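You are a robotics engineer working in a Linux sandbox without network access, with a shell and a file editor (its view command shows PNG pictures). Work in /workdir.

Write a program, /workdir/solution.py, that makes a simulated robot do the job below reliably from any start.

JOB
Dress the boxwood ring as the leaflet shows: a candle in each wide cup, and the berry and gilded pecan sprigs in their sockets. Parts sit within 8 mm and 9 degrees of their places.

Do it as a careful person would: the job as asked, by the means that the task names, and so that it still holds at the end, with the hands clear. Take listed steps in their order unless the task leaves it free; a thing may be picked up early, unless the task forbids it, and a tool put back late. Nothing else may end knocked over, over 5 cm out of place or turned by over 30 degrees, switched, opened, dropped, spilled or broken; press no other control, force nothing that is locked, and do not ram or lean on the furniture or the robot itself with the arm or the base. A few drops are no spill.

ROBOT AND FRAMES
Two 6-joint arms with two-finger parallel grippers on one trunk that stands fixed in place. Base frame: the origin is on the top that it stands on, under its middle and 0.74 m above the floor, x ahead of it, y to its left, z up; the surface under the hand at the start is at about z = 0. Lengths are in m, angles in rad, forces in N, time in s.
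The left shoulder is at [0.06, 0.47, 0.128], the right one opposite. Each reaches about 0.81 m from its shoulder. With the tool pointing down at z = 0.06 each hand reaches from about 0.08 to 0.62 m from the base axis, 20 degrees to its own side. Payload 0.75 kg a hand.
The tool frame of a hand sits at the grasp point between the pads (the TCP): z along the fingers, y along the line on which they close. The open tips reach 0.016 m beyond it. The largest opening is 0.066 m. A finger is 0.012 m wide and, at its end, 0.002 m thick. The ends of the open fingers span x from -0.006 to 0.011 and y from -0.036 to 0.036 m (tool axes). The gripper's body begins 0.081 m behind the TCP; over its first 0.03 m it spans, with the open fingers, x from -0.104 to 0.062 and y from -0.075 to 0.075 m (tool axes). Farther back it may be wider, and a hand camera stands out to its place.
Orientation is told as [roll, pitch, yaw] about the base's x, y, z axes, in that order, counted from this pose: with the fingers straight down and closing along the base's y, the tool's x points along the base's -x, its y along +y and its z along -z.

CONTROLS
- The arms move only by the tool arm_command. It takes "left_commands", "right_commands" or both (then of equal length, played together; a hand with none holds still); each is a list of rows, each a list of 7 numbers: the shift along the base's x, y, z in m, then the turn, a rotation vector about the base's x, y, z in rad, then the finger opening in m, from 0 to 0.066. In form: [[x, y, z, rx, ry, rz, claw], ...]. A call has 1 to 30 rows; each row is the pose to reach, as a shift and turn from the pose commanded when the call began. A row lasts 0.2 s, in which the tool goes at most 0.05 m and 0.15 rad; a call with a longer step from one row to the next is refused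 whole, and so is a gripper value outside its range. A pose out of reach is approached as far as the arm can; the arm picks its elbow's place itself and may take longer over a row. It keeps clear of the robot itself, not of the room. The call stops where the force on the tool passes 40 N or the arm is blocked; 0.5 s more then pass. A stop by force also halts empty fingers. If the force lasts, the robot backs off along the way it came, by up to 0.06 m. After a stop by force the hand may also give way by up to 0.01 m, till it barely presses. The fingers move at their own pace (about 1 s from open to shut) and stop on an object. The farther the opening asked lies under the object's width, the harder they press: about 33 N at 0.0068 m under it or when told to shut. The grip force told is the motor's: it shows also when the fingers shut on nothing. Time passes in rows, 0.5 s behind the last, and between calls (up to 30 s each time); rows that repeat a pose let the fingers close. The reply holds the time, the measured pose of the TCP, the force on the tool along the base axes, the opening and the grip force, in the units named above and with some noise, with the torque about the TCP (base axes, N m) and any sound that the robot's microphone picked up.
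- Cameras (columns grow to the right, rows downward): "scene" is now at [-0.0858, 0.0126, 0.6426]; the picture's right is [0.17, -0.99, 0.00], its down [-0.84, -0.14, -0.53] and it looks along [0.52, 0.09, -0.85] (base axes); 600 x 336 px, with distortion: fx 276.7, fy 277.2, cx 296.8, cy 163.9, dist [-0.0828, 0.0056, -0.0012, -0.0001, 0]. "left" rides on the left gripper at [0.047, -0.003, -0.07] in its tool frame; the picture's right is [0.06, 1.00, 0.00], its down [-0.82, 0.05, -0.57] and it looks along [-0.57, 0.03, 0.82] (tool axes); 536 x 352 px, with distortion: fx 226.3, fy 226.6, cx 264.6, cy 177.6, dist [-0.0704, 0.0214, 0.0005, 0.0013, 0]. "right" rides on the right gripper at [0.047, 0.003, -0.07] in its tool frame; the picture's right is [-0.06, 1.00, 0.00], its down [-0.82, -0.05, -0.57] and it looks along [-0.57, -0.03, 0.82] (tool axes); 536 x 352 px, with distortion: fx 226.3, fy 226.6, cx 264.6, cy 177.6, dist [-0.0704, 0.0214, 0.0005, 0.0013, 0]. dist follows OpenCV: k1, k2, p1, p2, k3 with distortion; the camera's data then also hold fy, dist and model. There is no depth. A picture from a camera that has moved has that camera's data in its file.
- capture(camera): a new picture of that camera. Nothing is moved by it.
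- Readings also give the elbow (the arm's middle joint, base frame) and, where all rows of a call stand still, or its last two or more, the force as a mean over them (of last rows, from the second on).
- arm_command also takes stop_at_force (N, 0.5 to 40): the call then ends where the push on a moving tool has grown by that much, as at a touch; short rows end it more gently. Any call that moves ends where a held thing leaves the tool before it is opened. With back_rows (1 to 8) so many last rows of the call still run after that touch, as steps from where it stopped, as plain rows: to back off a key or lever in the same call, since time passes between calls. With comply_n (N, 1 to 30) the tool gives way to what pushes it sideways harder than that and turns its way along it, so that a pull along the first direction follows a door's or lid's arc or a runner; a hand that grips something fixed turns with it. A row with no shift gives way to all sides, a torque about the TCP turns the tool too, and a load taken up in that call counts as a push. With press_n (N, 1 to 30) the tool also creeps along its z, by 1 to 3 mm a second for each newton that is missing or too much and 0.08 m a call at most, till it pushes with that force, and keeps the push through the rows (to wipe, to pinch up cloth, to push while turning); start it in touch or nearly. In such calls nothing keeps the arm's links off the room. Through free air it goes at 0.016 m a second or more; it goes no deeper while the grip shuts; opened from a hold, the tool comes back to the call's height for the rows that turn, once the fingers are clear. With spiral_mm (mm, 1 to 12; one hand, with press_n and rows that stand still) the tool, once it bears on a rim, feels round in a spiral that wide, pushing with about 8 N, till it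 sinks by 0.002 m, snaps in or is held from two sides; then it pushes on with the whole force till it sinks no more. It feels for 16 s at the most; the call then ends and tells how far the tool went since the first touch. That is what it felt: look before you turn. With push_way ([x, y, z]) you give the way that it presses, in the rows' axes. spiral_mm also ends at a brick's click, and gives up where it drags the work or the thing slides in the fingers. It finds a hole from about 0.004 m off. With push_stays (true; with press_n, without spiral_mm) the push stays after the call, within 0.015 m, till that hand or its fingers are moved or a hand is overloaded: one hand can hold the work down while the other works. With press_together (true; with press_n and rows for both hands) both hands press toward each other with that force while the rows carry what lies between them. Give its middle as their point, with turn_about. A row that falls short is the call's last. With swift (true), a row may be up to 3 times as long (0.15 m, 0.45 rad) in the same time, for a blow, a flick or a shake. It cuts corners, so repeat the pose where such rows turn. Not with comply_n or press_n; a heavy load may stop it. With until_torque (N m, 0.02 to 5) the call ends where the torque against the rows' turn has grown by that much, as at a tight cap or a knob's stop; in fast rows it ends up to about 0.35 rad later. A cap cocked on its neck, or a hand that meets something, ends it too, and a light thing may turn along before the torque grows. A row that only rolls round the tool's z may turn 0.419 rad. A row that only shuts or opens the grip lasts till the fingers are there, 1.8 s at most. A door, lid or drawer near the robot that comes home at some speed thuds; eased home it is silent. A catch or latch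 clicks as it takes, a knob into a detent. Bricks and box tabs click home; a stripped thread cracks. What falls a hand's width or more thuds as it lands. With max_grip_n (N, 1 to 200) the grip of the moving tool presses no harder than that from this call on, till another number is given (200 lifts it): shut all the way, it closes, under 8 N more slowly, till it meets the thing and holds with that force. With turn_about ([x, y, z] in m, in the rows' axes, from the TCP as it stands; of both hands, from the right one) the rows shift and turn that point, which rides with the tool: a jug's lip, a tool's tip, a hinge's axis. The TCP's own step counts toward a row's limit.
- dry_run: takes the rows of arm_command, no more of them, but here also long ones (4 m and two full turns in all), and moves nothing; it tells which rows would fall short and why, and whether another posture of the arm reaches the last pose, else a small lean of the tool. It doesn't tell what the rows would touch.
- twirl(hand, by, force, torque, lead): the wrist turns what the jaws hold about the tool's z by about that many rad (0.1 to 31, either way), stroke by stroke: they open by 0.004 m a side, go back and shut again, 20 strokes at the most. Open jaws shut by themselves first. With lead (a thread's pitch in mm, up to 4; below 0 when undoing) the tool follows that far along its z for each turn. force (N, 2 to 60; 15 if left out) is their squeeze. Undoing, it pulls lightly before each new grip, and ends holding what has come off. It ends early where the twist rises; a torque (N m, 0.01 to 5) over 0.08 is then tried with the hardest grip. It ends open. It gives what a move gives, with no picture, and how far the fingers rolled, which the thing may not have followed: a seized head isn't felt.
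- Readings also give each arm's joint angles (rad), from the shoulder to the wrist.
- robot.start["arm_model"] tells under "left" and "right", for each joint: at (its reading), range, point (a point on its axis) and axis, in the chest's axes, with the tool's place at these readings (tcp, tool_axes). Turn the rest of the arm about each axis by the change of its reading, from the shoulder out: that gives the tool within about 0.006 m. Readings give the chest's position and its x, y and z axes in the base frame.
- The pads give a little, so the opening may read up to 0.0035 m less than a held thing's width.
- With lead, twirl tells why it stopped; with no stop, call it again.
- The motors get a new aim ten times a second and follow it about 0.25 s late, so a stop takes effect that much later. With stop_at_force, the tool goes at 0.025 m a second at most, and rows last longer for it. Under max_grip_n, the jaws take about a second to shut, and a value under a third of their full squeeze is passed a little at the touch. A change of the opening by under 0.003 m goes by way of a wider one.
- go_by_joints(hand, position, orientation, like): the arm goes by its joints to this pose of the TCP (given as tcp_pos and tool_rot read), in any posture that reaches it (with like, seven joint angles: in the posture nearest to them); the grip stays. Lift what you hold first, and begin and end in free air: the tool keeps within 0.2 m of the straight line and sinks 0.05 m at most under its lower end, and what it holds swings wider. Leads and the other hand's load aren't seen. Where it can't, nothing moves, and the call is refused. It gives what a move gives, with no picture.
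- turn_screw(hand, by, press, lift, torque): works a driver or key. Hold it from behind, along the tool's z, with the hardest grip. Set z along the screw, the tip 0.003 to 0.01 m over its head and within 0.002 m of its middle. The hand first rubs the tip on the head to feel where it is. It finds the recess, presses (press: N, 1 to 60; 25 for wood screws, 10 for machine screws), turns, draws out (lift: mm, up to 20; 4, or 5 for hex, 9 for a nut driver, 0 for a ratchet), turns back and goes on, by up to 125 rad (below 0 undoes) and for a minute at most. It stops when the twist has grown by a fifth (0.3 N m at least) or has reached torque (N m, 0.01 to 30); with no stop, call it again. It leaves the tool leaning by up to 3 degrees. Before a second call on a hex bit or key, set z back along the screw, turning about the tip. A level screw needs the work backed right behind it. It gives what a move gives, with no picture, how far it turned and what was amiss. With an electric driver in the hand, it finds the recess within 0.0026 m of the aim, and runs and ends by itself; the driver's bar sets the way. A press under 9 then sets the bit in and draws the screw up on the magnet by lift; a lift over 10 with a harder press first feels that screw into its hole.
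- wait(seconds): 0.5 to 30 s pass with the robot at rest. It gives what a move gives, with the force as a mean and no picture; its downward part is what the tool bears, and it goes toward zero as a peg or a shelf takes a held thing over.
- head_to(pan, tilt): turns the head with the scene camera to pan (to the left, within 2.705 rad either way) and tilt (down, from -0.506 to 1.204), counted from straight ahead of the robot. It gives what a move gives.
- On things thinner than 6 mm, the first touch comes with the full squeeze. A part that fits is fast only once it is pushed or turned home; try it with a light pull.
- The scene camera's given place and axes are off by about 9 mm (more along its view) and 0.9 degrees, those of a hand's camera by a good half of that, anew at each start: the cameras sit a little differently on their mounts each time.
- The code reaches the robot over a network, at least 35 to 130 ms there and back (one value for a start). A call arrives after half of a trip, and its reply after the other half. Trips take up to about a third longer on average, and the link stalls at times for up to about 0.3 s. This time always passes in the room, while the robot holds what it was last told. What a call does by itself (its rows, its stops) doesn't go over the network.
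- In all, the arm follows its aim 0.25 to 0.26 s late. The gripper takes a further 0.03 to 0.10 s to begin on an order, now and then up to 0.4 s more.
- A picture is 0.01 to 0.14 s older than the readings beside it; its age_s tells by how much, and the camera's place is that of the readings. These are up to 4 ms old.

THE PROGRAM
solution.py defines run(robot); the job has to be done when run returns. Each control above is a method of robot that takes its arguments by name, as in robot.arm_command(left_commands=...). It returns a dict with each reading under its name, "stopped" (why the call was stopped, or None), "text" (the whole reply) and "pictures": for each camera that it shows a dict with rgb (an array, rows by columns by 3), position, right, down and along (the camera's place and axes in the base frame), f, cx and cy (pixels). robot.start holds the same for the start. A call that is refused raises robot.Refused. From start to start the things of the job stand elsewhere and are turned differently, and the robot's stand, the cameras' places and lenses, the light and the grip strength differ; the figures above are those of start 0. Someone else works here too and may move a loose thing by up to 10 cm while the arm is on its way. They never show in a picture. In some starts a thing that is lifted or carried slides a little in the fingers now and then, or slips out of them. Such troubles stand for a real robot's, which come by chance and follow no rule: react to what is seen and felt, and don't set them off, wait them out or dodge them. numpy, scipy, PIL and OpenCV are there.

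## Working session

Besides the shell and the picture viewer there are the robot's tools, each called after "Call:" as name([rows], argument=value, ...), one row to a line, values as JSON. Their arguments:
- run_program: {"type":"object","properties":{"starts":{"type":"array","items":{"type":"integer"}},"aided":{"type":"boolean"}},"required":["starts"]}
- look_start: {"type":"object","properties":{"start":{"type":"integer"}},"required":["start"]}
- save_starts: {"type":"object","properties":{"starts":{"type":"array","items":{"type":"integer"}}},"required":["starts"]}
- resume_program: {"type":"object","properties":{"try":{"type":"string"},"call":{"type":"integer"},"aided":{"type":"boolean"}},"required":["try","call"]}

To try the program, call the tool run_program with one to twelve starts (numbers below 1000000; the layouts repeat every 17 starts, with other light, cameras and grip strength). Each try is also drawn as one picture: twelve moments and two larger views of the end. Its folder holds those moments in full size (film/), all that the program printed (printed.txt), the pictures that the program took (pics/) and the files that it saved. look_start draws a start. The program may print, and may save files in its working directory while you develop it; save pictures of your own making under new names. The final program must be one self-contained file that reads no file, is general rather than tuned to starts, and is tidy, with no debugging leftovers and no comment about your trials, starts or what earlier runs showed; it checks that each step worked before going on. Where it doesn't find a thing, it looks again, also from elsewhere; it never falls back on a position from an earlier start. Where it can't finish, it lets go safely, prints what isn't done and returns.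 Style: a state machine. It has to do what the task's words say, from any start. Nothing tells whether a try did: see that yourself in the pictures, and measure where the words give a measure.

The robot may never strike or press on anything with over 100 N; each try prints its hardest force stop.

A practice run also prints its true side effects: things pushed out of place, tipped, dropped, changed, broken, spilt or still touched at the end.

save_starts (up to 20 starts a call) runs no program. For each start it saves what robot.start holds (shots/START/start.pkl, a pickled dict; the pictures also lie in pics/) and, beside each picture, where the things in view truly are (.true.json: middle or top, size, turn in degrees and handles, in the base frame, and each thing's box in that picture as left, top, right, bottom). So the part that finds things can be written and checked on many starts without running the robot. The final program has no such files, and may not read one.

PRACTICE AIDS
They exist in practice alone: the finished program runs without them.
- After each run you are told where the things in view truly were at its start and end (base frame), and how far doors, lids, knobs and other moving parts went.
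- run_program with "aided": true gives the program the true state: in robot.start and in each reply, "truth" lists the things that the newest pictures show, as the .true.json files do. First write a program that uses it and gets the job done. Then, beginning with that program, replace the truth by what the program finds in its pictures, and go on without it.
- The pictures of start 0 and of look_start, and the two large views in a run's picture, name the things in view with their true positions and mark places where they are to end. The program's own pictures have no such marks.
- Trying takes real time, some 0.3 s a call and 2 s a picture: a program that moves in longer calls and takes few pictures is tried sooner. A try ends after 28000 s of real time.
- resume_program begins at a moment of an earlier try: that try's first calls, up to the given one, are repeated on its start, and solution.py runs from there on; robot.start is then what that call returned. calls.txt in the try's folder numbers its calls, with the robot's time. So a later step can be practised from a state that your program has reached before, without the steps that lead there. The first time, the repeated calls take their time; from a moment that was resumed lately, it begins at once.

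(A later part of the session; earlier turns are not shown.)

```bash
cd /workdir/dev; cat parts/30_ring.py parts/40_parts.py parts/45_seeing.py
```

```text
# ---------------------------------------------------------------- seeing the fingers and the ring

FINGER_OUTLINE = np.array([(0.0153, 0.0152, -0.0145), (0.0091, 0.0016, 0.0167), (0.009, 0.0, 0.0168),
                           (-0.0006, -0.0002, 0.0162), (-0.0141, 0.0036, -0.0195)])
SEAT_CIRCLE, RIM_HEIGHT, SEAT_DEPTH, FOLIAGE_HEIGHT = 0.085, 0.046, 0.02, 0.015
RIM_OUTER = np.array([0.0158, 0.0087, 0.0087] * 3)
RIM_INNER = np.array([0.0115, 0.004, 0.004] * 3)


def finger_outline(width):
    """Points on both fingertips' outlines with their tangents, in the tool frame."""
    counts = [14, 1, 6, 14]
    points = np.vstack([np.linspace(a, b, n + 2)[1:-1] for a, b, n in zip(FINGER_OUTLINE, FINGER_OUTLINE[1:], counts)])
    points, mirror = points + [0, width / 2, 0], np.array([1, -1, 1])
    tangents = unit(np.repeat(np.diff(FINGER_OUTLINE, axis=0), counts, 0))
    return np.vstack([points, points * mirror]), np.vstack([tangents, -tangents * mirror])


def measure_fingers(arm, view):
    """Finds how the hand's camera sits on its mount from the fingertips in its picture."""
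    points, tangents = finger_outline(arm.width)
    grey = view.rgb.mean(2)
    grid = np.arange(-0.012, 0.0121, 0.0015)
    shifts = np.array(list(itertools.product(grid, grid, grid)))
    tips = points[:, 2] > 0
    pixels, normals = outline_normals(view.seen_from(arm.mount), points[tips] - shifts[:, None], tangents[tips])
    shade = np.log(grey + 20)
    contrast = np.clip(sample(shade, pixels + 2 * normals) - sample(shade, pixels - 2 * normals), -1, 0.8)
    pose = frame(shifts[(contrast.mean(1) - 100 * length(shifts) ** 2).argmax()]) @ arm.mount
    for reach in (5, 3):
        pixels, normals = outline_normals(view.seen_from(pose), points, tangents)
        edges, slope = steepest_rise(grey, pixels, normals, reach)
        good = (slope > 12) & (sample(grey, edges - 3 * normals) < 85)
        if good[tips].mean() < 0.7:
            return False

        def residuals(belief):
            return ((view.seen_from(arm.camera_in_tool(belief)).project(points) - edges) * normals).sum(1)[good] / 0.6

        after, _ = arm.belief.given(arm.slots[2:], residuals)
        pose = arm.camera_in_tool(after)
    if np.percentile(np.abs(residuals(after)), 75) > 1.0:
        return False
    arm.belief.adopt(after)
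    return True


def seats_of(ring):
    """The mouths of the nine seats, anticlockwise from a wide cup."""
    return np.array([ring[0], ring[1], RIM_HEIGHT]) + SEAT_CIRCLE * heading(ring[2] + np.arange(9) * np.radians(40))


def brass(rgb):
    """High on the brass rims, low on the foliage."""
    return np.clip(2 * rgb[..., 0] - rgb[..., 1], 0, 255)


class RimMap:
    """How much each spot on the level of the rims looks like a wide or a narrow seat."""
    CELL = 0.00125

    def __init__(self, view, centre, reach):
        self.count = int((reach + SEAT_CIRCLE + 0.03) / self.CELL)
        self.centre = np.array(centre[:2])
        x, y = np.mgrid[-self.count:self.count + 1, -self.count:self.count + 1] * self.CELL
        pixels = view.project(np.stack([x + centre[0], y + centre[1], np.full_like(x, RIM_HEIGHT)], -1))
        grain = 0.7 * (np.indices(x.shape).sum(0) % 2)
        top = (np.sqrt(sample(brass(view.rgb), pixels) + 10) + grain).astype(np.float32)
        self.maps = []
        for outer, inner in zip(RIM_OUTER[:2], RIM_INNER[:2]):
            half = int((outer + 0.004) / self.CELL)
            radius = length(np.moveaxis(np.mgrid[-half:half + 1, -half:half + 1], 0, -1))
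            pattern = np.clip(outer / self.CELL - radius + 0.5, 0, 1) * np.clip(radius - inner / self.CELL + 0.5, 0, 1)
            match = cv2.matchTemplate(top, pattern.astype(np.float32), cv2.TM_CCOEFF_NORMED)
            self.maps.append(np.pad(match, half) * view.shows(pixels))

    def cells(self, points):
        return np.round((points[..., :2] - self.centre) / self.CELL).astype(int) + self.count

    def best_ring(self, yaws, reach, slack):
        """The ring's place and turn at which most seats have a match within the slack."""
        size, span = 2 * int(slack / self.CELL) + 1, int(reach / self.CELL)
        near = [cv2.GaussianBlur(cv2.dilate(np.clip(m - 0.4, 0, 1), np.ones((size, size))), (0, 0), size / 5)
                for m in self.maps]
        best = (-1, None)
        for yaw in yaws:
            votes = sum(near[min(seat % 3, 1)][i - span:i + span + 1, j - span:j + span + 1]
                        for seat, (i, j) in enumerate(self.cells(seats_of([*self.centre, yaw]))))
            if votes.max() > best[0]:
                cell = np.array(np.unravel_index(votes.argmax(), votes.shape)) - span
                best = (votes.max(), np.array([*(self.centre + cell * self.CELL), yaw]))
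        return best[1]

    def mouths(self, ring, slack):
        """The well matched mouths near the seats of a ring."""
        found, span = {}, int(slack / self.CELL)
        for seat, cell in enumerate(self.cells(seats_of(ring))):
            patch = self.maps[min(seat % 3, 1)][cell[0] - span:cell[0] + span + 1, cell[1] - span:cell[1] + span + 1]
            if patch.size and patch.max() > 0.58:
                cell = cell + np.unravel_index(patch.argmax(), patch.shape) - span - self.count
                found[seat] = np.array([*(self.centre + cell * self.CELL), RIM_HEIGHT])
        return found


def find_mouth(view, ring, seat, reach):
    """Where a seat's rim shows near its expected place, and the share of it that does; it may be partly hidden."""
    steps = np.arange(-reach, reach, 0.0007)
    mouths = seats_of(ring)[seat] + level_grid(steps, steps, 0.0).reshape(-1, 3)
    spokes, image = heading(np.linspace(0, 2 * np.pi, 24, endpoint=False)), np.log(brass(view.rgb) + 30)
    pixels = [view.project(mouths[:, None] + spokes * radius) for radius in
              (RIM_INNER[seat] - 0.0012, RIM_INNER[seat] + 0.0012, RIM_OUTER[seat] - 0.0012, RIM_OUTER[seat] + 0.0012)]
    hole, inner, outer, around = (sample(image, circle) for circle in pixels)
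    share = (ramp(np.minimum(inner - hole, outer - around), 0.05, 0.4) * view.shows(pixels[3], 0)).mean(1)
    share = ndimage.gaussian_filter(share.reshape(len(steps), -1), 0.8)
    return mouths[share.argmax()], share.max()


def rim_edges(view, mouths):
    """Pixels on the outer edges of these rims, and the seat of each."""
    spokes = heading(np.linspace(0, 2 * np.pi, 24, endpoint=False))
    image, pixels, owners = brass(view.rgb), [], []
    for seat, mouth in mouths.items():
        guess, normals = outline_normals(view, mouth + spokes * RIM_OUTER[seat], np.cross(spokes, UP))
        reach = 1.2 + 0.002 * view.focal[0] / length(mouth - view.eye)
        edges, slope = steepest_rise(image, guess, normals, reach)
        good = (slope > max(8, 0.3 * np.median(slope))) & view.shows(edges, 3)
        if good.sum() >= 10:
            pixels += list(edges[good])
            owners += [seat] * good.sum()
    return np.array(pixels), np.array(owners, int)


def measure_ring(eye, view, mouths, least):
    """Refines the belief with the rims that a camera shows; tells whether enough of them agreed."""
    pixels, owners = rim_edges(view, mouths)
    if len(set(owners)) < least:
        return False
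    rays = view.seen_from(frame()).rays(pixels)

    def residuals(belief):
        camera = eye.camera(belief)
        ways = rays @ camera[:3, :3].T
        depth = (RIM_HEIGHT - camera[2, 3]) / ways[:, 2]
        spots = camera[:3, 3] + ways * depth[:, None] - seats_of(belief["ring"])[owners]
        error = (length(spots) - RIM_OUTER[owners]) / depth * view.focal[0]
        return (error - np.clip(np.median(error), -0.4, 0.4)) / 0.5

    after, surprise = eye.belief.given(eye.slots + ["ring"], residuals)
    error = np.abs(residuals(after))
    if sum(np.median(error[owners == seat]) < 1.3 for seat in set(owners)) < least or surprise > 7:
        return False
    eye.belief.adopt(after)
    return True


def track_ring(arm):
    """Refines the ring's place and the arm's calibration with a new picture; tells whether enough seats were seen."""
    view, ring, reach = arm.look(), arm.belief["ring"], 0.07
    rims = RimMap(view, ring, reach)
    seen = rims.best_ring(ring[2] + np.linspace(-0.28, 0.28, 9), reach, 0.006)
    return measure_ring(arm, view, rims.mouths(seen, 0.008), 4)

# ---------------------------------------------------------------- the parts

BERRY, PECAN, CANDLE = "berry sprig", "gilded pecan sprig", "candle"
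ORDER, KIND_AT = (BERRY, PECAN, CANDLE), (CANDLE, BERRY, PECAN) * 3
STOCK, HELD, SEATED, LOOSE = "in its block", "in the hand", "in the ring", "loose"
BLOCK_TOP, BLOCK_FLOOR, RING_TOP = 0.026, 0.008, 0.026
LEAFLET_HALF, LEAFLET_TOP = 0.21, 0.265
GRIP_HEIGHT = {BERRY: 0.057, PECAN: 0.057, CANDLE: 0.07}
GIRTH = {BERRY: 0.042, PECAN: 0.042, CANDLE: 0.021}
GRIPS = {kind: [(lean, 0, 0) for lean in (0.52, 0.64, 0.42, 0.76, 0.58)] for kind in ORDER}
GRIPS[CANDLE] += [(lean, higher, 0) for higher in (0.01, 0.015, 0.02) for lean in (0.58, 0.68)]
STEEP_LEANS = np.linspace(1.3, 2.3, 5)
LOOSE_GRIPS = {kind: [(lean, 0, shallower) for shallower in ((0.004, 0.007) if kind == CANDLE else (0, 0.007))
                      for lean in (0.9, 0.76, 1.05, *STEEP_LEANS, *-STEEP_LEANS)] for kind in ORDER}
RESTING_SLOPES = {BERRY: (0.05, -0.51, 1.1), PECAN: (0.05, -0.51, -1.2, 1.1), CANDLE: (0.0, 0.5, 1.5)}
PAD = np.array([0.003, 0.0, 0.005])


class Part:
    """A sprig or a candle: its lower end, the direction from there to its top, and that to one of its nuts."""

    def __init__(self, kind, foot, place, axis=UP, spoke=(0.3, 0.1, 1.0)):
        self.kind, self.foot, self.axis, self.place = kind, np.array(foot, float), np.array(axis, float), place
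        self.spoke = unit(np.cross(np.cross(axis, spoke), axis))

    def posed(self, foot, axis, spin=0.0):
        return Part(self.kind, foot, self.place, axis, turn(self.axis * spin) @ self.spoke)

    def adopt(self, other):
        self.foot, self.axis, self.spoke = other.foot, other.axis, other.spoke

    def at(self, height):
        return self.foot + self.axis * height

    @property
    def grip_point(self):
        return self.at(GRIP_HEIGHT[self.kind])

    def carried(self, pose):
        return Part(self.kind, carry(pose, self.foot), HELD, pose[:3, :3] @ self.axis, pose[:3, :3] @ self.spoke)

    def distance(self, points):
        low, high = (0.005, 0.088) if self.kind == CANDLE else (0.045, 0.06)
        return to_segments(points, self.at(low)[None], self.at(high)[None])[:, 0] - GIRTH[self.kind] / 2


def hold_of(kind, lean, higher, shallower):
    """A part in the tool's frame, as it is held by fingers that lean by this much against its axis."""
    axis = leaning(0, lean)[2]
    return Part(kind, PAD + UP * shallower - axis * (GRIP_HEIGHT[kind] + higher), HELD, axis)


def lean_of(hold):
    return np.arctan2(-hold.axis[0], -hold.axis[2])


def can_be_set(hold):
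    return -0.4 < lean_of(hold) < 1.2


def tool_for(hold, part, azimuth):
    """The pose of the tool, pointing toward an azimuth, at which the held part stands as this one does."""
    axes = leaning(azimuth, lean_of(hold))
    pivot = np.cross(axes @ hold.axis, part.axis)
    axes = turn(unit(pivot) * np.arctan2(length(pivot), axes @ hold.axis @ part.axis)) @ axes
    return frame(part.foot - axes @ hold.foot, axes)


def above(pose, height):
    return frame(UP * height) @ pose


def behind(pose, distance):
    return pose @ frame(-UP * distance)


# ---------------------------------------------------------------- seeing the parts

PROFILE = {BERRY: [(0.052, 0.0146), (0.06, 0.0176), (0.0705, 0.009)],
           PECAN: [(0.036, 0.002), (0.04, 0.0055), (0.046, 0.0085), (0.058, 0.01), (0.0665, 0.009), (0.071, 0.007),
                   (0.077, 0.001)],
           CANDLE: [(0.0, 0.0085), (0.003, 0.0105), (0.084, 0.0104), (0.094, 0.0037)]}
NUT_OFFSET, NUT_SPLAY = 0.0063, 0.09
STEM = [(0.0, 0.0012), (0.0038, 0.0032), (0.018, 0.0032)]
WICK = [(0.094, 0.0007), (0.1015, 0.0007)]
NEAR = 0.3
STOCK_SCORE = {BERRY: 0.6, PECAN: 0.6, CANDLE: 0.42}


def ramp(values, low, high):
    return np.clip((values - low) / (high - low), 0, 1)


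def paleness(rgb):
    """How much whiter than the table each bright pixel is."""
    red, _, blue = np.moveaxis(cv2.GaussianBlur(rgb, (0, 0), 0.6) + 6, 2, 0)
    wood = (red > 1.25 * blue) & (red > 70)
    if not wood.any():
        return np.zeros_like(red)
    return np.log(blue / red / np.median((blue / red)[wood])) * ramp(red / np.median(red[wood]), 0.45, 0.6)


def colour_of(rgb, kind):
    """How much each pixel has the red of the berries, the gold of the pecans or the ivory of the candles."""
    red, green, blue = np.moveaxis(cv2.GaussianBlur(rgb, (0, 0), 0.6) + 6, 2, 0)
    if kind == BERRY:
        return ramp(green / red, 0.55, 0.4) * ramp(red, 25, 50)
    if kind == PECAN:
        return ramp(blue / green, 0.55, 0.4) * ramp(red / green, 1.0, 1.15) * ramp(green / red, 0.4, 0.5)
    return ramp(paleness(rgb), 0.04, 0.18)


def shades(rgb):
    """Brightness and two hues, on a scale where a step is the same in light and in shadow."""
    return np.log(rgb + 25) @ np.float32([(0.5, 2, 0.7), (0.5, -2, 0.7), (0.5, 0, -1.4)])


def edge_field(shade):
    """Each pixel's edge direction as a doubled-angle vector, of length near 1 on a clear edge."""
    across, down = (ndimage.gaussian_filter(shade, (0.8, 0.8, 0), order=order) for order in ((0, 1, 0), (1, 0, 0)))
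    energy = (across ** 2 + down ** 2).sum(2)
    field = np.dstack([(across ** 2 - down ** 2).sum(2), 2 * (across * down).sum(2)])
    return field / (0.7 * energy + 0.7 * cv2.GaussianBlur(energy, (0, 0), 2.0) + 0.0005)[..., None]


def silhouette(view, part, profile, count, nuts=range(3)):
    """Points round the outline of a turned shape: heights, offsets from the axis and picture normals."""
    side = unit(np.cross(part.axis, view.eye - part.foot))
    spokes = heading(np.linspace(0, 2 * np.pi, 24, endpoint=False))[:, :2] @ [side, np.cross(part.axis, side)]
    mesh = np.array([(height, *spoke * radius) for height, radius in profile for spoke in spokes])
    if profile is PROFILE[PECAN]:
        ways = [(0, *turn(part.axis * nut * 2 * np.pi / 3) @ part.spoke) for nut in nuts]
        mesh = np.vstack([mesh + (NUT_OFFSET + NUT_SPLAY * mesh[:, :1]) * way for way in ways])
    pixels = view.project(part.at(mesh[:, :1]) + mesh[:, 1:])
    hull = cv2.convexHull(pixels.astype(np.float32), returnPoints=False).ravel()
    hull = np.append(hull, hull[0])
    steps = np.diff(pixels[hull], axis=0)
    run = np.append(0, np.cumsum(length(steps) + 1e-9))
    spots = (np.arange(count) + 0.5) / count * run[-1]
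    points = np.column_stack([np.interp(spots, run, column) for column in mesh[hull].T])
    along = unit(steps)[np.searchsorted(run, spots) - 1]
    return points[:, :1], points[:, 1:], np.column_stack([along[:, 1], -along[:, 0]])


class Matcher:
    """Rates poses of a part against a picture, by its outline and by the colour of a sprig's head."""

    def __init__(self, view, kind):
        self.view, self.kind, self.colour = view, kind, colour_of(view.rgb, kind)
        self.shade = shades(view.rgb)
        self.edges = edge_field(self.shade)

    def outline(self, part, feet, axes, profile, count, nuts=range(3)):
        heights, offsets, normals = silhouette(self.view, part, profile, count, nuts)
        pixels = self.view.project(feet[:, None] + axes[:, None] * heights + offsets)
        doubled = np.column_stack([normals[:, 0] ** 2 - normals[:, 1] ** 2, 2 * normals.prod(1)])
        weights = np.where(heights[:, 0] < profile[0][0] + 0.004, 2.5, 1.0)
        weights /= max(weights @ self.view.shows(self.view.project(part.at(heights) + offsets)), count / 2)
        return ((sample(self.edges, pixels) * doubled).sum(2) * self.view.shows(pixels)) @ weights

    def unevenness(self, feet, axes, heights):
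        shade = sample(self.shade, self.view.project(feet[:, None] + axes[:, None] * heights[:, None]))
        return ramp(length(np.diff(shade, axis=1)).max(1), 0.2, 0.6)

    def head(self, part, feet, axes):
        heights, offsets, _ = silhouette(self.view, part, PROFILE[self.kind], 28)
        pixels = self.view.project(feet[:, None] + axes[:, None] * heights + offsets)
        middle = pixels.mean(1, keepdims=True)
        return sum(weight * sample(self.colour, middle + (pixels - middle) * scale).mean(1) for scale, weight in
                   ((0.35, 0.2), (0.7, 0.4), (0.9, 0.4), (1.1, -0.4), (1.3, -0.4))) * self.view.shows(middle[:, 0])

    def scores(self, part, feet, axes):
        """How well poses near the part's match in its lower and in its upper portion."""
        sunk = {STOCK: BLOCK_TOP - BLOCK_FLOOR, SEATED: SEAT_DEPTH}.get(part.place)
        if self.kind == CANDLE:
            if sunk:
                body = self.outline(part, feet, axes, [(sunk, GIRTH[CANDLE] / 2)] + PROFILE[CANDLE][2:], 90)
            else:
                body = (self.outline(part, feet, axes, PROFILE[CANDLE], 90)
                        - 0.2 * self.unevenness(feet, axes, np.linspace(0.002, 0.03, 8)))
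            return np.array([body, body + 0.15 * self.outline(part, feet, axes, WICK, 12)])
        head = self.head(part, feet, axes)
        if self.kind == PECAN and length(part.foot - self.view.eye) < NEAR:
            head = 0.7 * head + 0.3 * sum(self.outline(part, feet, axes, PROFILE[PECAN], 30, [nut]) for nut in range(3))
        if sunk:
            return np.array([head, head])
        return np.array([self.outline(part, feet, axes, STEM, 40)
                         - 0.2 * self.unevenness(feet, axes, np.linspace(0.002, 0.014, 5)), head])


class Fitter:
    """Fits a part to one or more pictures."""

    def __init__(self, kind, *views):
        self.kind, self.matchers = kind, [Matcher(view, kind) for view in views]

    def scores(self, part, feet, axes):
        return np.mean([matcher.scores(part, feet, axes) for matcher in self.matchers], 0)

    def match(self, part):
        return self.scores(part, part.foot[None], part.axis[None])[:, 0]

    def refine(self, part, moves, rounds):
        """A random search that narrows in on the best match."""
        dice, best, found = np.random.default_rng(0), np.zeros(len(moves)), part
        size = (200 * len(moves), len(moves))
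        steps = dice.normal(size=size) * 1.5
        for _ in range(rounds):
            trials = np.vstack([best, best + steps])
            feet, axes = np.hsplit(trials @ np.array(moves) + [*part.foot, *part.axis], 2)
            merits = self.scores(found, feet, unit(axes)).mean(0) - 0.006 * length(trials) ** 2
            pick = merits.argmax()
            best = trials[pick]
            found = max((found.posed(feet[pick], unit(axes[pick]), spin) for spin in (0, -0.06, 0.06)),
                        key=lambda each: self.match(each).mean())
            steps = dice.normal(size=size) * (dice.random(size) < 0.45) * 10 ** dice.uniform(-1.3, 0.4, (size[0], 1))
        return merits[pick], found

    def fit(self, part, moves):
        """The part at its best match, and both scores. Each move is a likely shift of its foot and axis."""
        near = length(part.foot - self.matchers[0].view.eye) < NEAR
        spins = np.radians(range(0, 120, 120 if self.kind != PECAN else 20 if near else 60))
        fits = [self.refine(part.posed(part.foot, part.axis, spin), moves, 8) for spin in spins]
        found = max(fits, key=lambda fit: fit[0])[1]
        return found, self.match(found)

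    def search(self, guesses):
        """The best fit from any of several rough guesses."""
        rough = sorted((self.refine(guess, freely(guess, 0.005), 3) for guess in guesses), key=lambda fit: -fit[0])
        return max((self.fit(part, freely(part, 0.003)) for _, part in rough[:4]), key=lambda fit: fit[1].sum())


def blobs(view, kind, height, least):
    """Spots at this height where a patch of the kind's colour stands out."""
    size, colour = 0.4 * GIRTH[kind] * view.focal[0] / view.eye[2], colour_of(view.rgb, kind)
    patch = cv2.GaussianBlur(colour, (0, 0), 0.7 * size) - cv2.GaussianBlur(colour, (0, 0), 2 * size)
    peaks = (patch == ndimage.maximum_filter(patch, int(2 * size) | 1)) & (patch > least)
    spots = view.on_level(np.argwhere(peaks)[:, ::-1], height)
    return [spot for spot in spots if -0.05 < spot[0] < 0.62 and abs(spot[1]) < SIDE_LIMIT]


def shifts(directions, spread):
    return [(*way * spread, 0, 0, 0) for way in directions]


def swings(directions, spread, height):
    """Tilts of a part about the point at this height on it."""
    return [(*-way * spread * height, *way * spread) for way in directions]


def freely(part, spread):
    """Shifts and tilts to every side."""
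    return shifts(np.eye(3), spread) + swings(np.eye(3), 25 * spread, GRIP_HEIGHT[part.kind])


def slides(part, eye, tilt):
    """How a held part may lie otherwise than thought: shifted, tilted in the fingers, or nearer to the eye."""
    height = GRIP_HEIGHT[part.kind]
    side = unit(np.cross(part.axis, part.foot - eye))
    across = [np.cross(side, part.axis), side]
    return (shifts(across, 0.002) + swings(across, tilt, height) + shifts([part.axis], 0.04 * tilt)
            + shifts([part.at(height / 2) - eye], 0.015))
```

```bash
cd /workdir/dev; cat parts/47_survey.py parts/50_plan.py
```

```text
# ---------------------------------------------------------------- the view from the head

class Head:
    """The scene camera and its calibration."""

    def __init__(self, robot, belief):
        self.robot, self.belief, self.slots, self.told = robot, belief, ["scene mount"], frame()
        belief.assume(self.slots[0], 0, [0.007, 0.007, 0.012] + [0.012] * 3)

    def camera(self, belief=None):
        return self.told @ nudge((belief or self.belief)[self.slots[0]])

    def look(self):
        view = View(self.robot.capture(camera="scene")["pictures"]["scene"])
        self.told = view.pose
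        return view.seen_from(self.camera())

    def align(self, view, seen, true):
        """Refines the calibration with a point that a view showed in one place and that truly is in another."""
        pixel = view.project(seen)
        self.belief.adopt(self.belief.given(
            self.slots, lambda belief: (view.seen_from(self.camera(belief)).project(true) - pixel) / 1.5)[0])


def find_leaflet(view):
    """The middle and the turn of the leaflet's lower front edge, or None."""
    white = ramp(paleness(view.rgb), 0.2, 0.35)
    middles = level_grid(np.arange(0.25, 0.63, 0.005), np.arange(-0.24, 0.25, 0.02), 0.0).reshape(-1, 3)
    best = (0.35, None)
    for yaw in np.arange(-0.45, 0.46, 0.03):
        edge = middles[:, None] + np.linspace(-1, 1, 15)[:, None] * heading(yaw + np.pi / 2) * LEAFLET_HALF
        rise = sum(sense * sample(white, view.project(edge + sense * 0.008 * heading(yaw))) for sense in (1, -1))
        rise = rise.mean(1)
        if rise.max() > best[0]:
            best = (rise.max(), frame(middles[rise.argmax()], turn(UP * yaw)))
    return best[1]


def find_ring(view, seated, yaw):
    """The ring's place, by its foliage, and its turn near a given one, by its seats and their parts; or None."""
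    red, green, blue = np.moveaxis(cv2.GaussianBlur(view.rgb, (0, 0), 0.8) + 6, 2, 0)
    dark = ramp(red / np.median(red), 0.7, 0.45) * ramp(green / blue, 1.0, 1.12)
    colours = {kind: colour_of(view.rgb, kind) for kind in (BERRY, PECAN, CANDLE)}
    cell = 0.002
    grid = level_grid(np.arange(-0.1, 0.62, cell), np.arange(-0.36, 0.36, cell), FOLIAGE_HEIGHT)
    radius = cell * length(np.moveaxis(np.mgrid[-70:71, -70:71], 0, -1))
    band = np.abs(radius - SEAT_CIRCLE) < 0.036
    rest = ~band & (radius < 0.14)
    foliage = sample(np.max([dark, colours[BERRY], colours[PECAN]], 0), view.project(grid))
    match = cv2.filter2D(foliage, -1, band / band.sum() - rest / rest.sum())
    if match.max() < 0.5:
        return None
    centre = grid.reshape(-1, 3)[match.argmax(), :2]
    spokes = heading(np.linspace(0, 2 * np.pi, 12, endpoint=False))

    def votes(ring):
        total = 0
        for seat, mouth in enumerate(seats_of(ring)):
            kind, rise, reach = (KIND_AT[seat], 0.04, 0.01) if seat in seated else (PECAN, -0.003, RIM_OUTER[seat])
            total += reach * sample(colours[kind], view.project(mouth + UP * rise + 0.85 * reach * spokes)).sum()
        return total

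    return max((np.array([*centre, yaw + change]) for change in np.radians(np.arange(-60, 60))), key=votes)


def block_around(view, foot):
    """The share of a foot's near surroundings that is of the blocks' wood, which is redder than the table."""
    red, green, blue = np.moveaxis(cv2.GaussianBlur(view.rgb, (0, 0), 0.8) + 6, 2, 0)
    hue = red / green / np.median((red / green)[red > 1.25 * blue])
    wood = ramp(hue, 1.02, 1.05) * ramp(hue, 1.4, 1.3) * ramp(blue / green, 0.45, 0.55)
    spokes = heading(bearing(view.eye - foot) + np.linspace(-1.5, 1.5, 12))
    return sample(wood, view.project([*foot[:2], BLOCK_TOP] + 0.019 * spokes)).mean()


def find_standing(view, kind):
    """The parts of a kind that stand in a block, the clearest first."""
    fitter = Fitter(kind, view)
    fits = [fitter.fit(Part(kind, [x, y, BLOCK_FLOOR], STOCK), shifts(LEVEL, 0.006))
            for x, y, _ in blobs(view, kind, BLOCK_FLOOR + GRIP_HEIGHT[kind], 0.17)]
    found = []
    for part, scores in sorted(fits, key=lambda fit: -fit[1][0]):
        if (scores[0] > 0.45 and block_around(view, part.foot) > 0.55
                and all(length(part.foot - other.foot) > 0.04 for other in found)):
            found.append(part)
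    return found


def loose_blobs(view, kind):
    """Spots on the table with some of the kind's colour; a berry sprig may show little of it past its leaves."""
    return blobs(view, kind, GIRTH[kind] / 2, 0.025 if kind == BERRY else 0.1)


def lying_at(kind, spot):
    """Ways in which a part may lie with its colour at a spot."""
    axes = [np.cos(slope) * way + np.sin(slope) * UP for slope in RESTING_SLOPES[kind]
            for way in heading(np.linspace(0, 2 * np.pi, round(12 * np.cos(slope)), endpoint=False))]
    return [Part(kind, spot - 0.055 * axis, LOOSE, axis) for axis in axes]


def find_loose(view, kind, spots):
    """The parts of a kind that may lie about at these spots, the clearest first."""
    fitter = Fitter(kind, view)
    moves = shifts(LEVEL, 0.006) + swings(LEVEL, 0.15, GRIP_HEIGHT[kind])
    fits = [max((fitter.refine(guess, moves, 4) for guess in lying_at(kind, spot)), key=lambda fit: fit[0])
            for spot in spots]
    note('loose', *[x for fit in sorted(fits, key=lambda fit: -fit[0])[:4] for x in (float(fit[0]), fit[1].grip_point[:2])], len(fits))
    return [part for merit, part in sorted(fits, key=lambda fit: -fit[0]) if merit > 0.12]


def find_pose(views, kind, spot):
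    """The part that the first of these close views shows at a spot of the table, in a block or loose; or None."""
    fitter, upward = Fitter(kind, *views), (views[0].eye - spot) / (views[0].eye - spot)[2]
    low, middle, high = (spot + (height - spot[2]) * upward for height in (GIRTH[kind] / 2, 0.04, 0.063))
    loose, scores = fitter.search([guess for at in (low, middle, high) for guess in lying_at(kind, at)])
    standing, proof = fitter.fit(Part(kind, [*high[:2], BLOCK_FLOOR], STOCK), shifts(LEVEL, 0.008))
    note('locate', loose.foot * 1e3, loose.axis, scores, proof)
    if proof[1] > max(scores[1] - 0.08, STOCK_SCORE[kind]):
        return standing
    return loose if scores[0] > 0.33 and scores[1] > 0.15 else None

# ---------------------------------------------------------------- keeping clear

SIDE_LIMIT, BACK_LIMIT = 0.59, 0.68
STAND_OFF, LIFT, HOVER = 0.07, 0.035, 0.05
AZIMUTHS = np.radians([*range(-168, -144, 4), *range(-144, 144, 8), *range(144, 169, 4)])
BODY_POINTS = np.array([*itertools.product((-0.03, -0.005, 0.02, 0.062), np.linspace(-0.075, 0.075, 7), (-0.081,)),
                        *itertools.product((-0.03, 0.05), (-0.075, 0, 0.075), (-0.125,)),
                        *itertools.product((-0.055, -0.08), (-0.03, 0, 0.03), (-0.081,)),
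                        *itertools.product((-0.106,), (-0.03, 0, 0.03), (-0.081, -0.11, -0.14)),
                        (0.047, 0, -0.064), (0.06, 0, -0.072), (0.07, 0, -0.095)])
FINGER_POINTS = np.array([(0.003 + side * wide, thick * outer, z) for side in (-1, 1) for outer in (0, 1)
                          for wide, thick, z in [(0.006, 0.002, 0.016), (0.009, 0.009, 0.0), (0.013, 0.015, -0.015),
                                                 (0.019, 0.025, -0.035), (0.025, 0.038, -0.06)]])


def hand_points(width):
    fingers = FINGER_POINTS + [0, width / 2, 0]
    return np.vstack([fingers, fingers * [1, -1, 1], BODY_POINTS])


def to_segments(points, starts, ends):
    """Distances, points by segments."""
    span = ends - starts
    offset = points[:, None] - starts
    share = np.clip((offset * span).sum(2) / (span * span).sum(1), 0, 1)
    return length(offset - share[..., None] * span)


def to_drum(points, centre, radius, height):
    side, top = length(points[:, :2] - centre[:2]) - radius, points[:, 2] - height
    return np.hypot(np.maximum(side, 0), np.maximum(top, 0)) + np.minimum(np.maximum(side, top), 0)


class Room:
    """What stands on the table, and ways for an arm that keep clear of it."""

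    def __init__(self, belief, arms):
        self.belief, self.arms = belief, arms
        self.parts, self.empty_holes, self.vain_grips = [], [], []
        self.leaflet = None

    def other(self, arm):
        return next(each for each in self.arms if each is not arm)

    def holes(self):
        """The holes of the blocks, with a part in them or not."""
        return self.empty_holes + [part.foot for part in self.parts if part.place == STOCK]

    def is_unexplained(self, eye, spot):
        """Whether what an eye sees at a spot can be neither a fixture, a seat nor a known part."""
        sight = np.linspace(spot, eye, 200)
        return (self.to_fixtures(sight[:5]).min() > 0.005
                and length(sight[:, None] - seats_of(self.belief["ring"])).min() > 0.016
                and all(part.distance(sight).min() > 0 for part in self.parts))

    def to_fixtures(self, points):
        gaps = [SIDE_LIMIT - points[:, 1], np.maximum(SIDE_LIMIT + points[:, 1], points[:, 2] - 0.3),
                BACK_LIMIT - points[:, 0], to_drum(points, np.zeros(2), 0.055, 0.06),
                to_segments(points, np.zeros((1, 3)), np.array([[-0.1, 0, 0.64]]))[:, 0] - 0.03]
        if self.leaflet is not None:
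            x, y, z = carry(inverse(self.leaflet), points).T
            gaps.append(np.max([0.93 * (0.35 * z - x) - 0.005, np.abs(y) - LEAFLET_HALF - 0.02, z - LEAFLET_TOP], 0))
        return np.min(gaps, 0)

    def to_things(self, points, ignore=None):
        gaps = [points[:, 2] + 0.006] + [to_drum(points, spot, 0.045, BLOCK_TOP - 0.004) for spot in self.holes()]
        gaps += [part.distance(points) for part in self.parts if part is not ignore]
        if "ring" in self.belief.slots:
            ring = self.belief["ring"]
            band = np.abs(length(points[:, :2] - ring[:2]) - SEAT_CIRCLE) - 0.03
            gaps.append(np.maximum(band, points[:, 2] - RING_TOP + 0.004))
            gaps += [to_drum(points, seat, radius, RIM_HEIGHT) for seat, radius in zip(seats_of(ring), RIM_OUTER)]
        return np.min(gaps, 0)

    def to_robot(self, arm, q, width, places, hand):
        """The gap of a hand to its own arm, to the zone kept free round that arm's base, and to the other arm."""
        tips = np.array(list(itertools.product((-0.018, 0.018), np.linspace(-1, 1, 5) * (width / 2 + 0.027), (0.016,))))
        other = self.other(arm)
        joints, tool = other.chain(other.q)
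        return min(to_drum(hand, arm.shoulder, 0.07, 0.165).min(), to_drum(hand, arm.shoulder, 0.115, 0.025).min(),
                   to_drum(carry(arm.forward(q), tips), arm.shoulder, 0.075, 0.09).min(),
                   to_segments(hand, places[1:2], places[2:3]).min() - 0.045,
                   to_segments(hand, places[2:3], places[3:4]).min() - 0.035,
                   (to_segments(hand, joints[[2, 4]], np.array([joints[4], tool[:3, 3]])) - [0.08, 0.13]).min())

    def clearance(self, arm, q, width, ignore=None, hold=None):
        """The least gap between the arm, its hand or the part that it holds and anything else."""
        true = q + arm.error()
        places, tool = arm.chain(true)
        hand = carry(tool, hand_points(width))
        forearm = np.vstack([np.linspace(places[2], places[4], 5), places[4] + 0.06 * tool[:3, 2]])
        upper = frame(arm.shoulder, turn(arm.axes[0] * true[0]) @ turn(arm.axes[1] * true[1]))
        elbow = carry(upper, list(itertools.product((-0.02, 0.08), (-0.055, 0.055), (0.305,))))
        gaps = [self.to_fixtures(hand).min() - 0.008, self.to_fixtures(forearm).min() - 0.035,
                self.to_fixtures(elbow).min() - 0.006, self.to_things(hand, ignore).min(),
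                self.to_robot(arm, q, width, places, hand)]
        if hold is not None:
            load = hold.carried(tool).at(np.array([[0.0], [0.03], [0.055]]))
            gaps += [(self.to_things(load) - [0.011, 0.011, GIRTH[hold.kind] / 2]).min(),
                     self.to_fixtures(load).min() - 0.02, to_drum(load, arm.shoulder, 0.085, 0.165).min()]
        return min(gaps)

    def gap_at(self, arm, poses, width, ignore=None):
        """The least clearance over these poses of the tool; below zero where one is out of reach."""
        joints = [arm.joints_for(pose, spare=0.04) for pose in poses]
        if any(q is None for q in joints) or np.abs(np.diff(joints, axis=0)).max(initial=0) > 1.2:
            return -1.0
        return min(self.clearance(arm, q, width, ignore) for q in joints)

    def best_azimuth(self, arm, hold, part, width):
        """The merit and the azimuth of the best way to hold a part where it is; the merit is -1 if none is free."""
        outward, rise = bearing(part.foot - arm.shoulder), HOVER if part.place == SEATED else LIFT
        changes, choices = AZIMUTHS, []
        if abs(part.axis[2]) < 0.8:
            outward, changes = bearing(part.axis * lean_of(hold)), np.linspace(-0.6, 0.6, 7)
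        for change in changes:
            pose = tool_for(hold, part, outward + change)
            poses = [behind(pose, STAND_OFF), behind(pose, STAND_OFF / 2), behind(pose, 0.02), pose, above(pose, rise)]
            gap = self.gap_at(arm, poses, width, part)
            if gap > 0.001:
                sight = np.linspace(carry(above(pose, 0.025), arm.mount[:3, 3]), part.at(0.02), 8)
                seen = min([other.distance(sight).min() for other in self.parts if other is not part] + [0.015])
                failed = sum(length((pose - other) @ [0, 0, -0.15, 1]) < 0.025 for other in self.vain_grips)
                merit = 0.03 + min(gap, 0.016) + 0.5 * seen - 0.0015 * min(change ** 2, 9) - 0.015 * failed
                choices.append((merit, outward + change))
        best = (-1.0, outward)
        for merit, azimuth in sorted(choices, reverse=True):
            pose = tool_for(hold, part, azimuth)
            if merit > best[0] and (part.place == LOOSE or length(pose[:2, 3] - arm.shoulder[:2]) < 0.2):
                merit += 2.5 * (arm.leeway(behind(pose, STAND_OFF), pose) - LEEWAYS[-1])
            best = max(best, (merit, azimuth))
        return best

    def resting_pose(self, arm, hold):
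        """The tool's pose that lays the held part on a bare spot, turned so that it can be taken at a flat slant."""
        kind, retake = hold.kind, hold_of(hold.kind, *LOOSE_GRIPS[hold.kind][0])
        spots = level_grid(np.arange(0.06, 0.5, 0.04), np.arange(-0.44, 0.45, 0.04), GIRTH[kind] / 2).reshape(-1, 3)
        spots = spots[np.abs(length(spots - arm.shoulder) - 0.42) < 0.14]
        bare = np.min([self.to_fixtures(spots), to_drum(spots, self.belief["ring"], 0.13, 1),
                       *(to_drum(spots, spot, 0.05, 1) for spot in self.holes())], 0)
        spots = spots[np.argsort(0.1 * length(spots) - bare)[:12]]
        for slope, spot, way in itertools.product((0, 0.4, 0.8), spots, np.arange(-3, 3, 0.5)):
            axis = np.cos(slope) * heading(way) + np.sin(slope) * UP
            laid = Part(kind, spot - GRIP_HEIGHT[kind] * heading(way), LOOSE, heading(way))
            poses = [tool_for(hold, laid.posed(laid.foot, axis), bearing(heading(way) * lean_of(hold))),
                     tool_for(retake, laid, way)]
            if all(self.gap_at(arm, [pose, behind(pose, STAND_OFF)], OPEN) > 0.004 for pose in poses):
                return poses[0]
        raise Setback(f"there is no room to lay the {kind} down")

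    def route(self, arm, goal, hold=None):
        """Joint angles that lead to the goal through free air."""
        def gap(q):
            return self.clearance(arm, q, max(arm.width, arm.claw), hold=hold)

        ends = [(arm.forward(q)[:3, 3], gap(q)) for q in (arm.q, goal)]

        def free(a, b, margin):
            for q in np.linspace(a, b, int(np.abs((b - a) * [3, 3, 2, 1, 1, 0.7]).max() / 0.08) + 3)[1:]:
                spot = arm.forward(q)[:3, 3]
                if gap(q) < min(margin, *(room - 0.003 + 7 * margin * length(spot - end) for end, room in ends)):
                    return False
            return True

        def exits(q, margin):
            poses = [above(behind(arm.forward(q + arm.error()), back), rise) for rise, back in
                     ((0.05, 0), (0, 0.06), (0.03, 0.03), (0.1, 0), (0, 0.12), (-0.06, 0.15))]
            return [[]] + [[out] for out in map(arm.joints_for, poses) if out is not None and free(q, out, margin)]

        hubs = [arm.joints_for(frame(arm.shoulder + out * heading(swing) + UP * 0.11, leaning(swing, 0.2)))
                for swing in np.array([arm.q[0], (arm.q[0] + goal[0]) / 2, goal[0], 0.2, 0.7]) * arm.sign
                for out in (0.34, 0.42)]
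        hubs = [[]] + [[np.append(q[:5], (arm.q[5] + goal[5]) / 2)] for q in hubs if q is not None]
        for margin in (0.02, 0.01, 0.004):
            if free(arm.q, goal, margin):
                return [goal]
            ways = [[arm.q, *first, *hub, *last, goal] for first, hub, last in
                    itertools.product(exits(arm.q, margin), hubs, exits(goal, margin))]
            for way in sorted(ways, key=lambda way: length(np.diff(way, axis=0)).sum())[:200]:
                if all(free(a, b, margin) for a, b in zip(way, way[1:])):
                    return way[1:]
        raise Setback(f"no free way for the {arm.side} arm")
```

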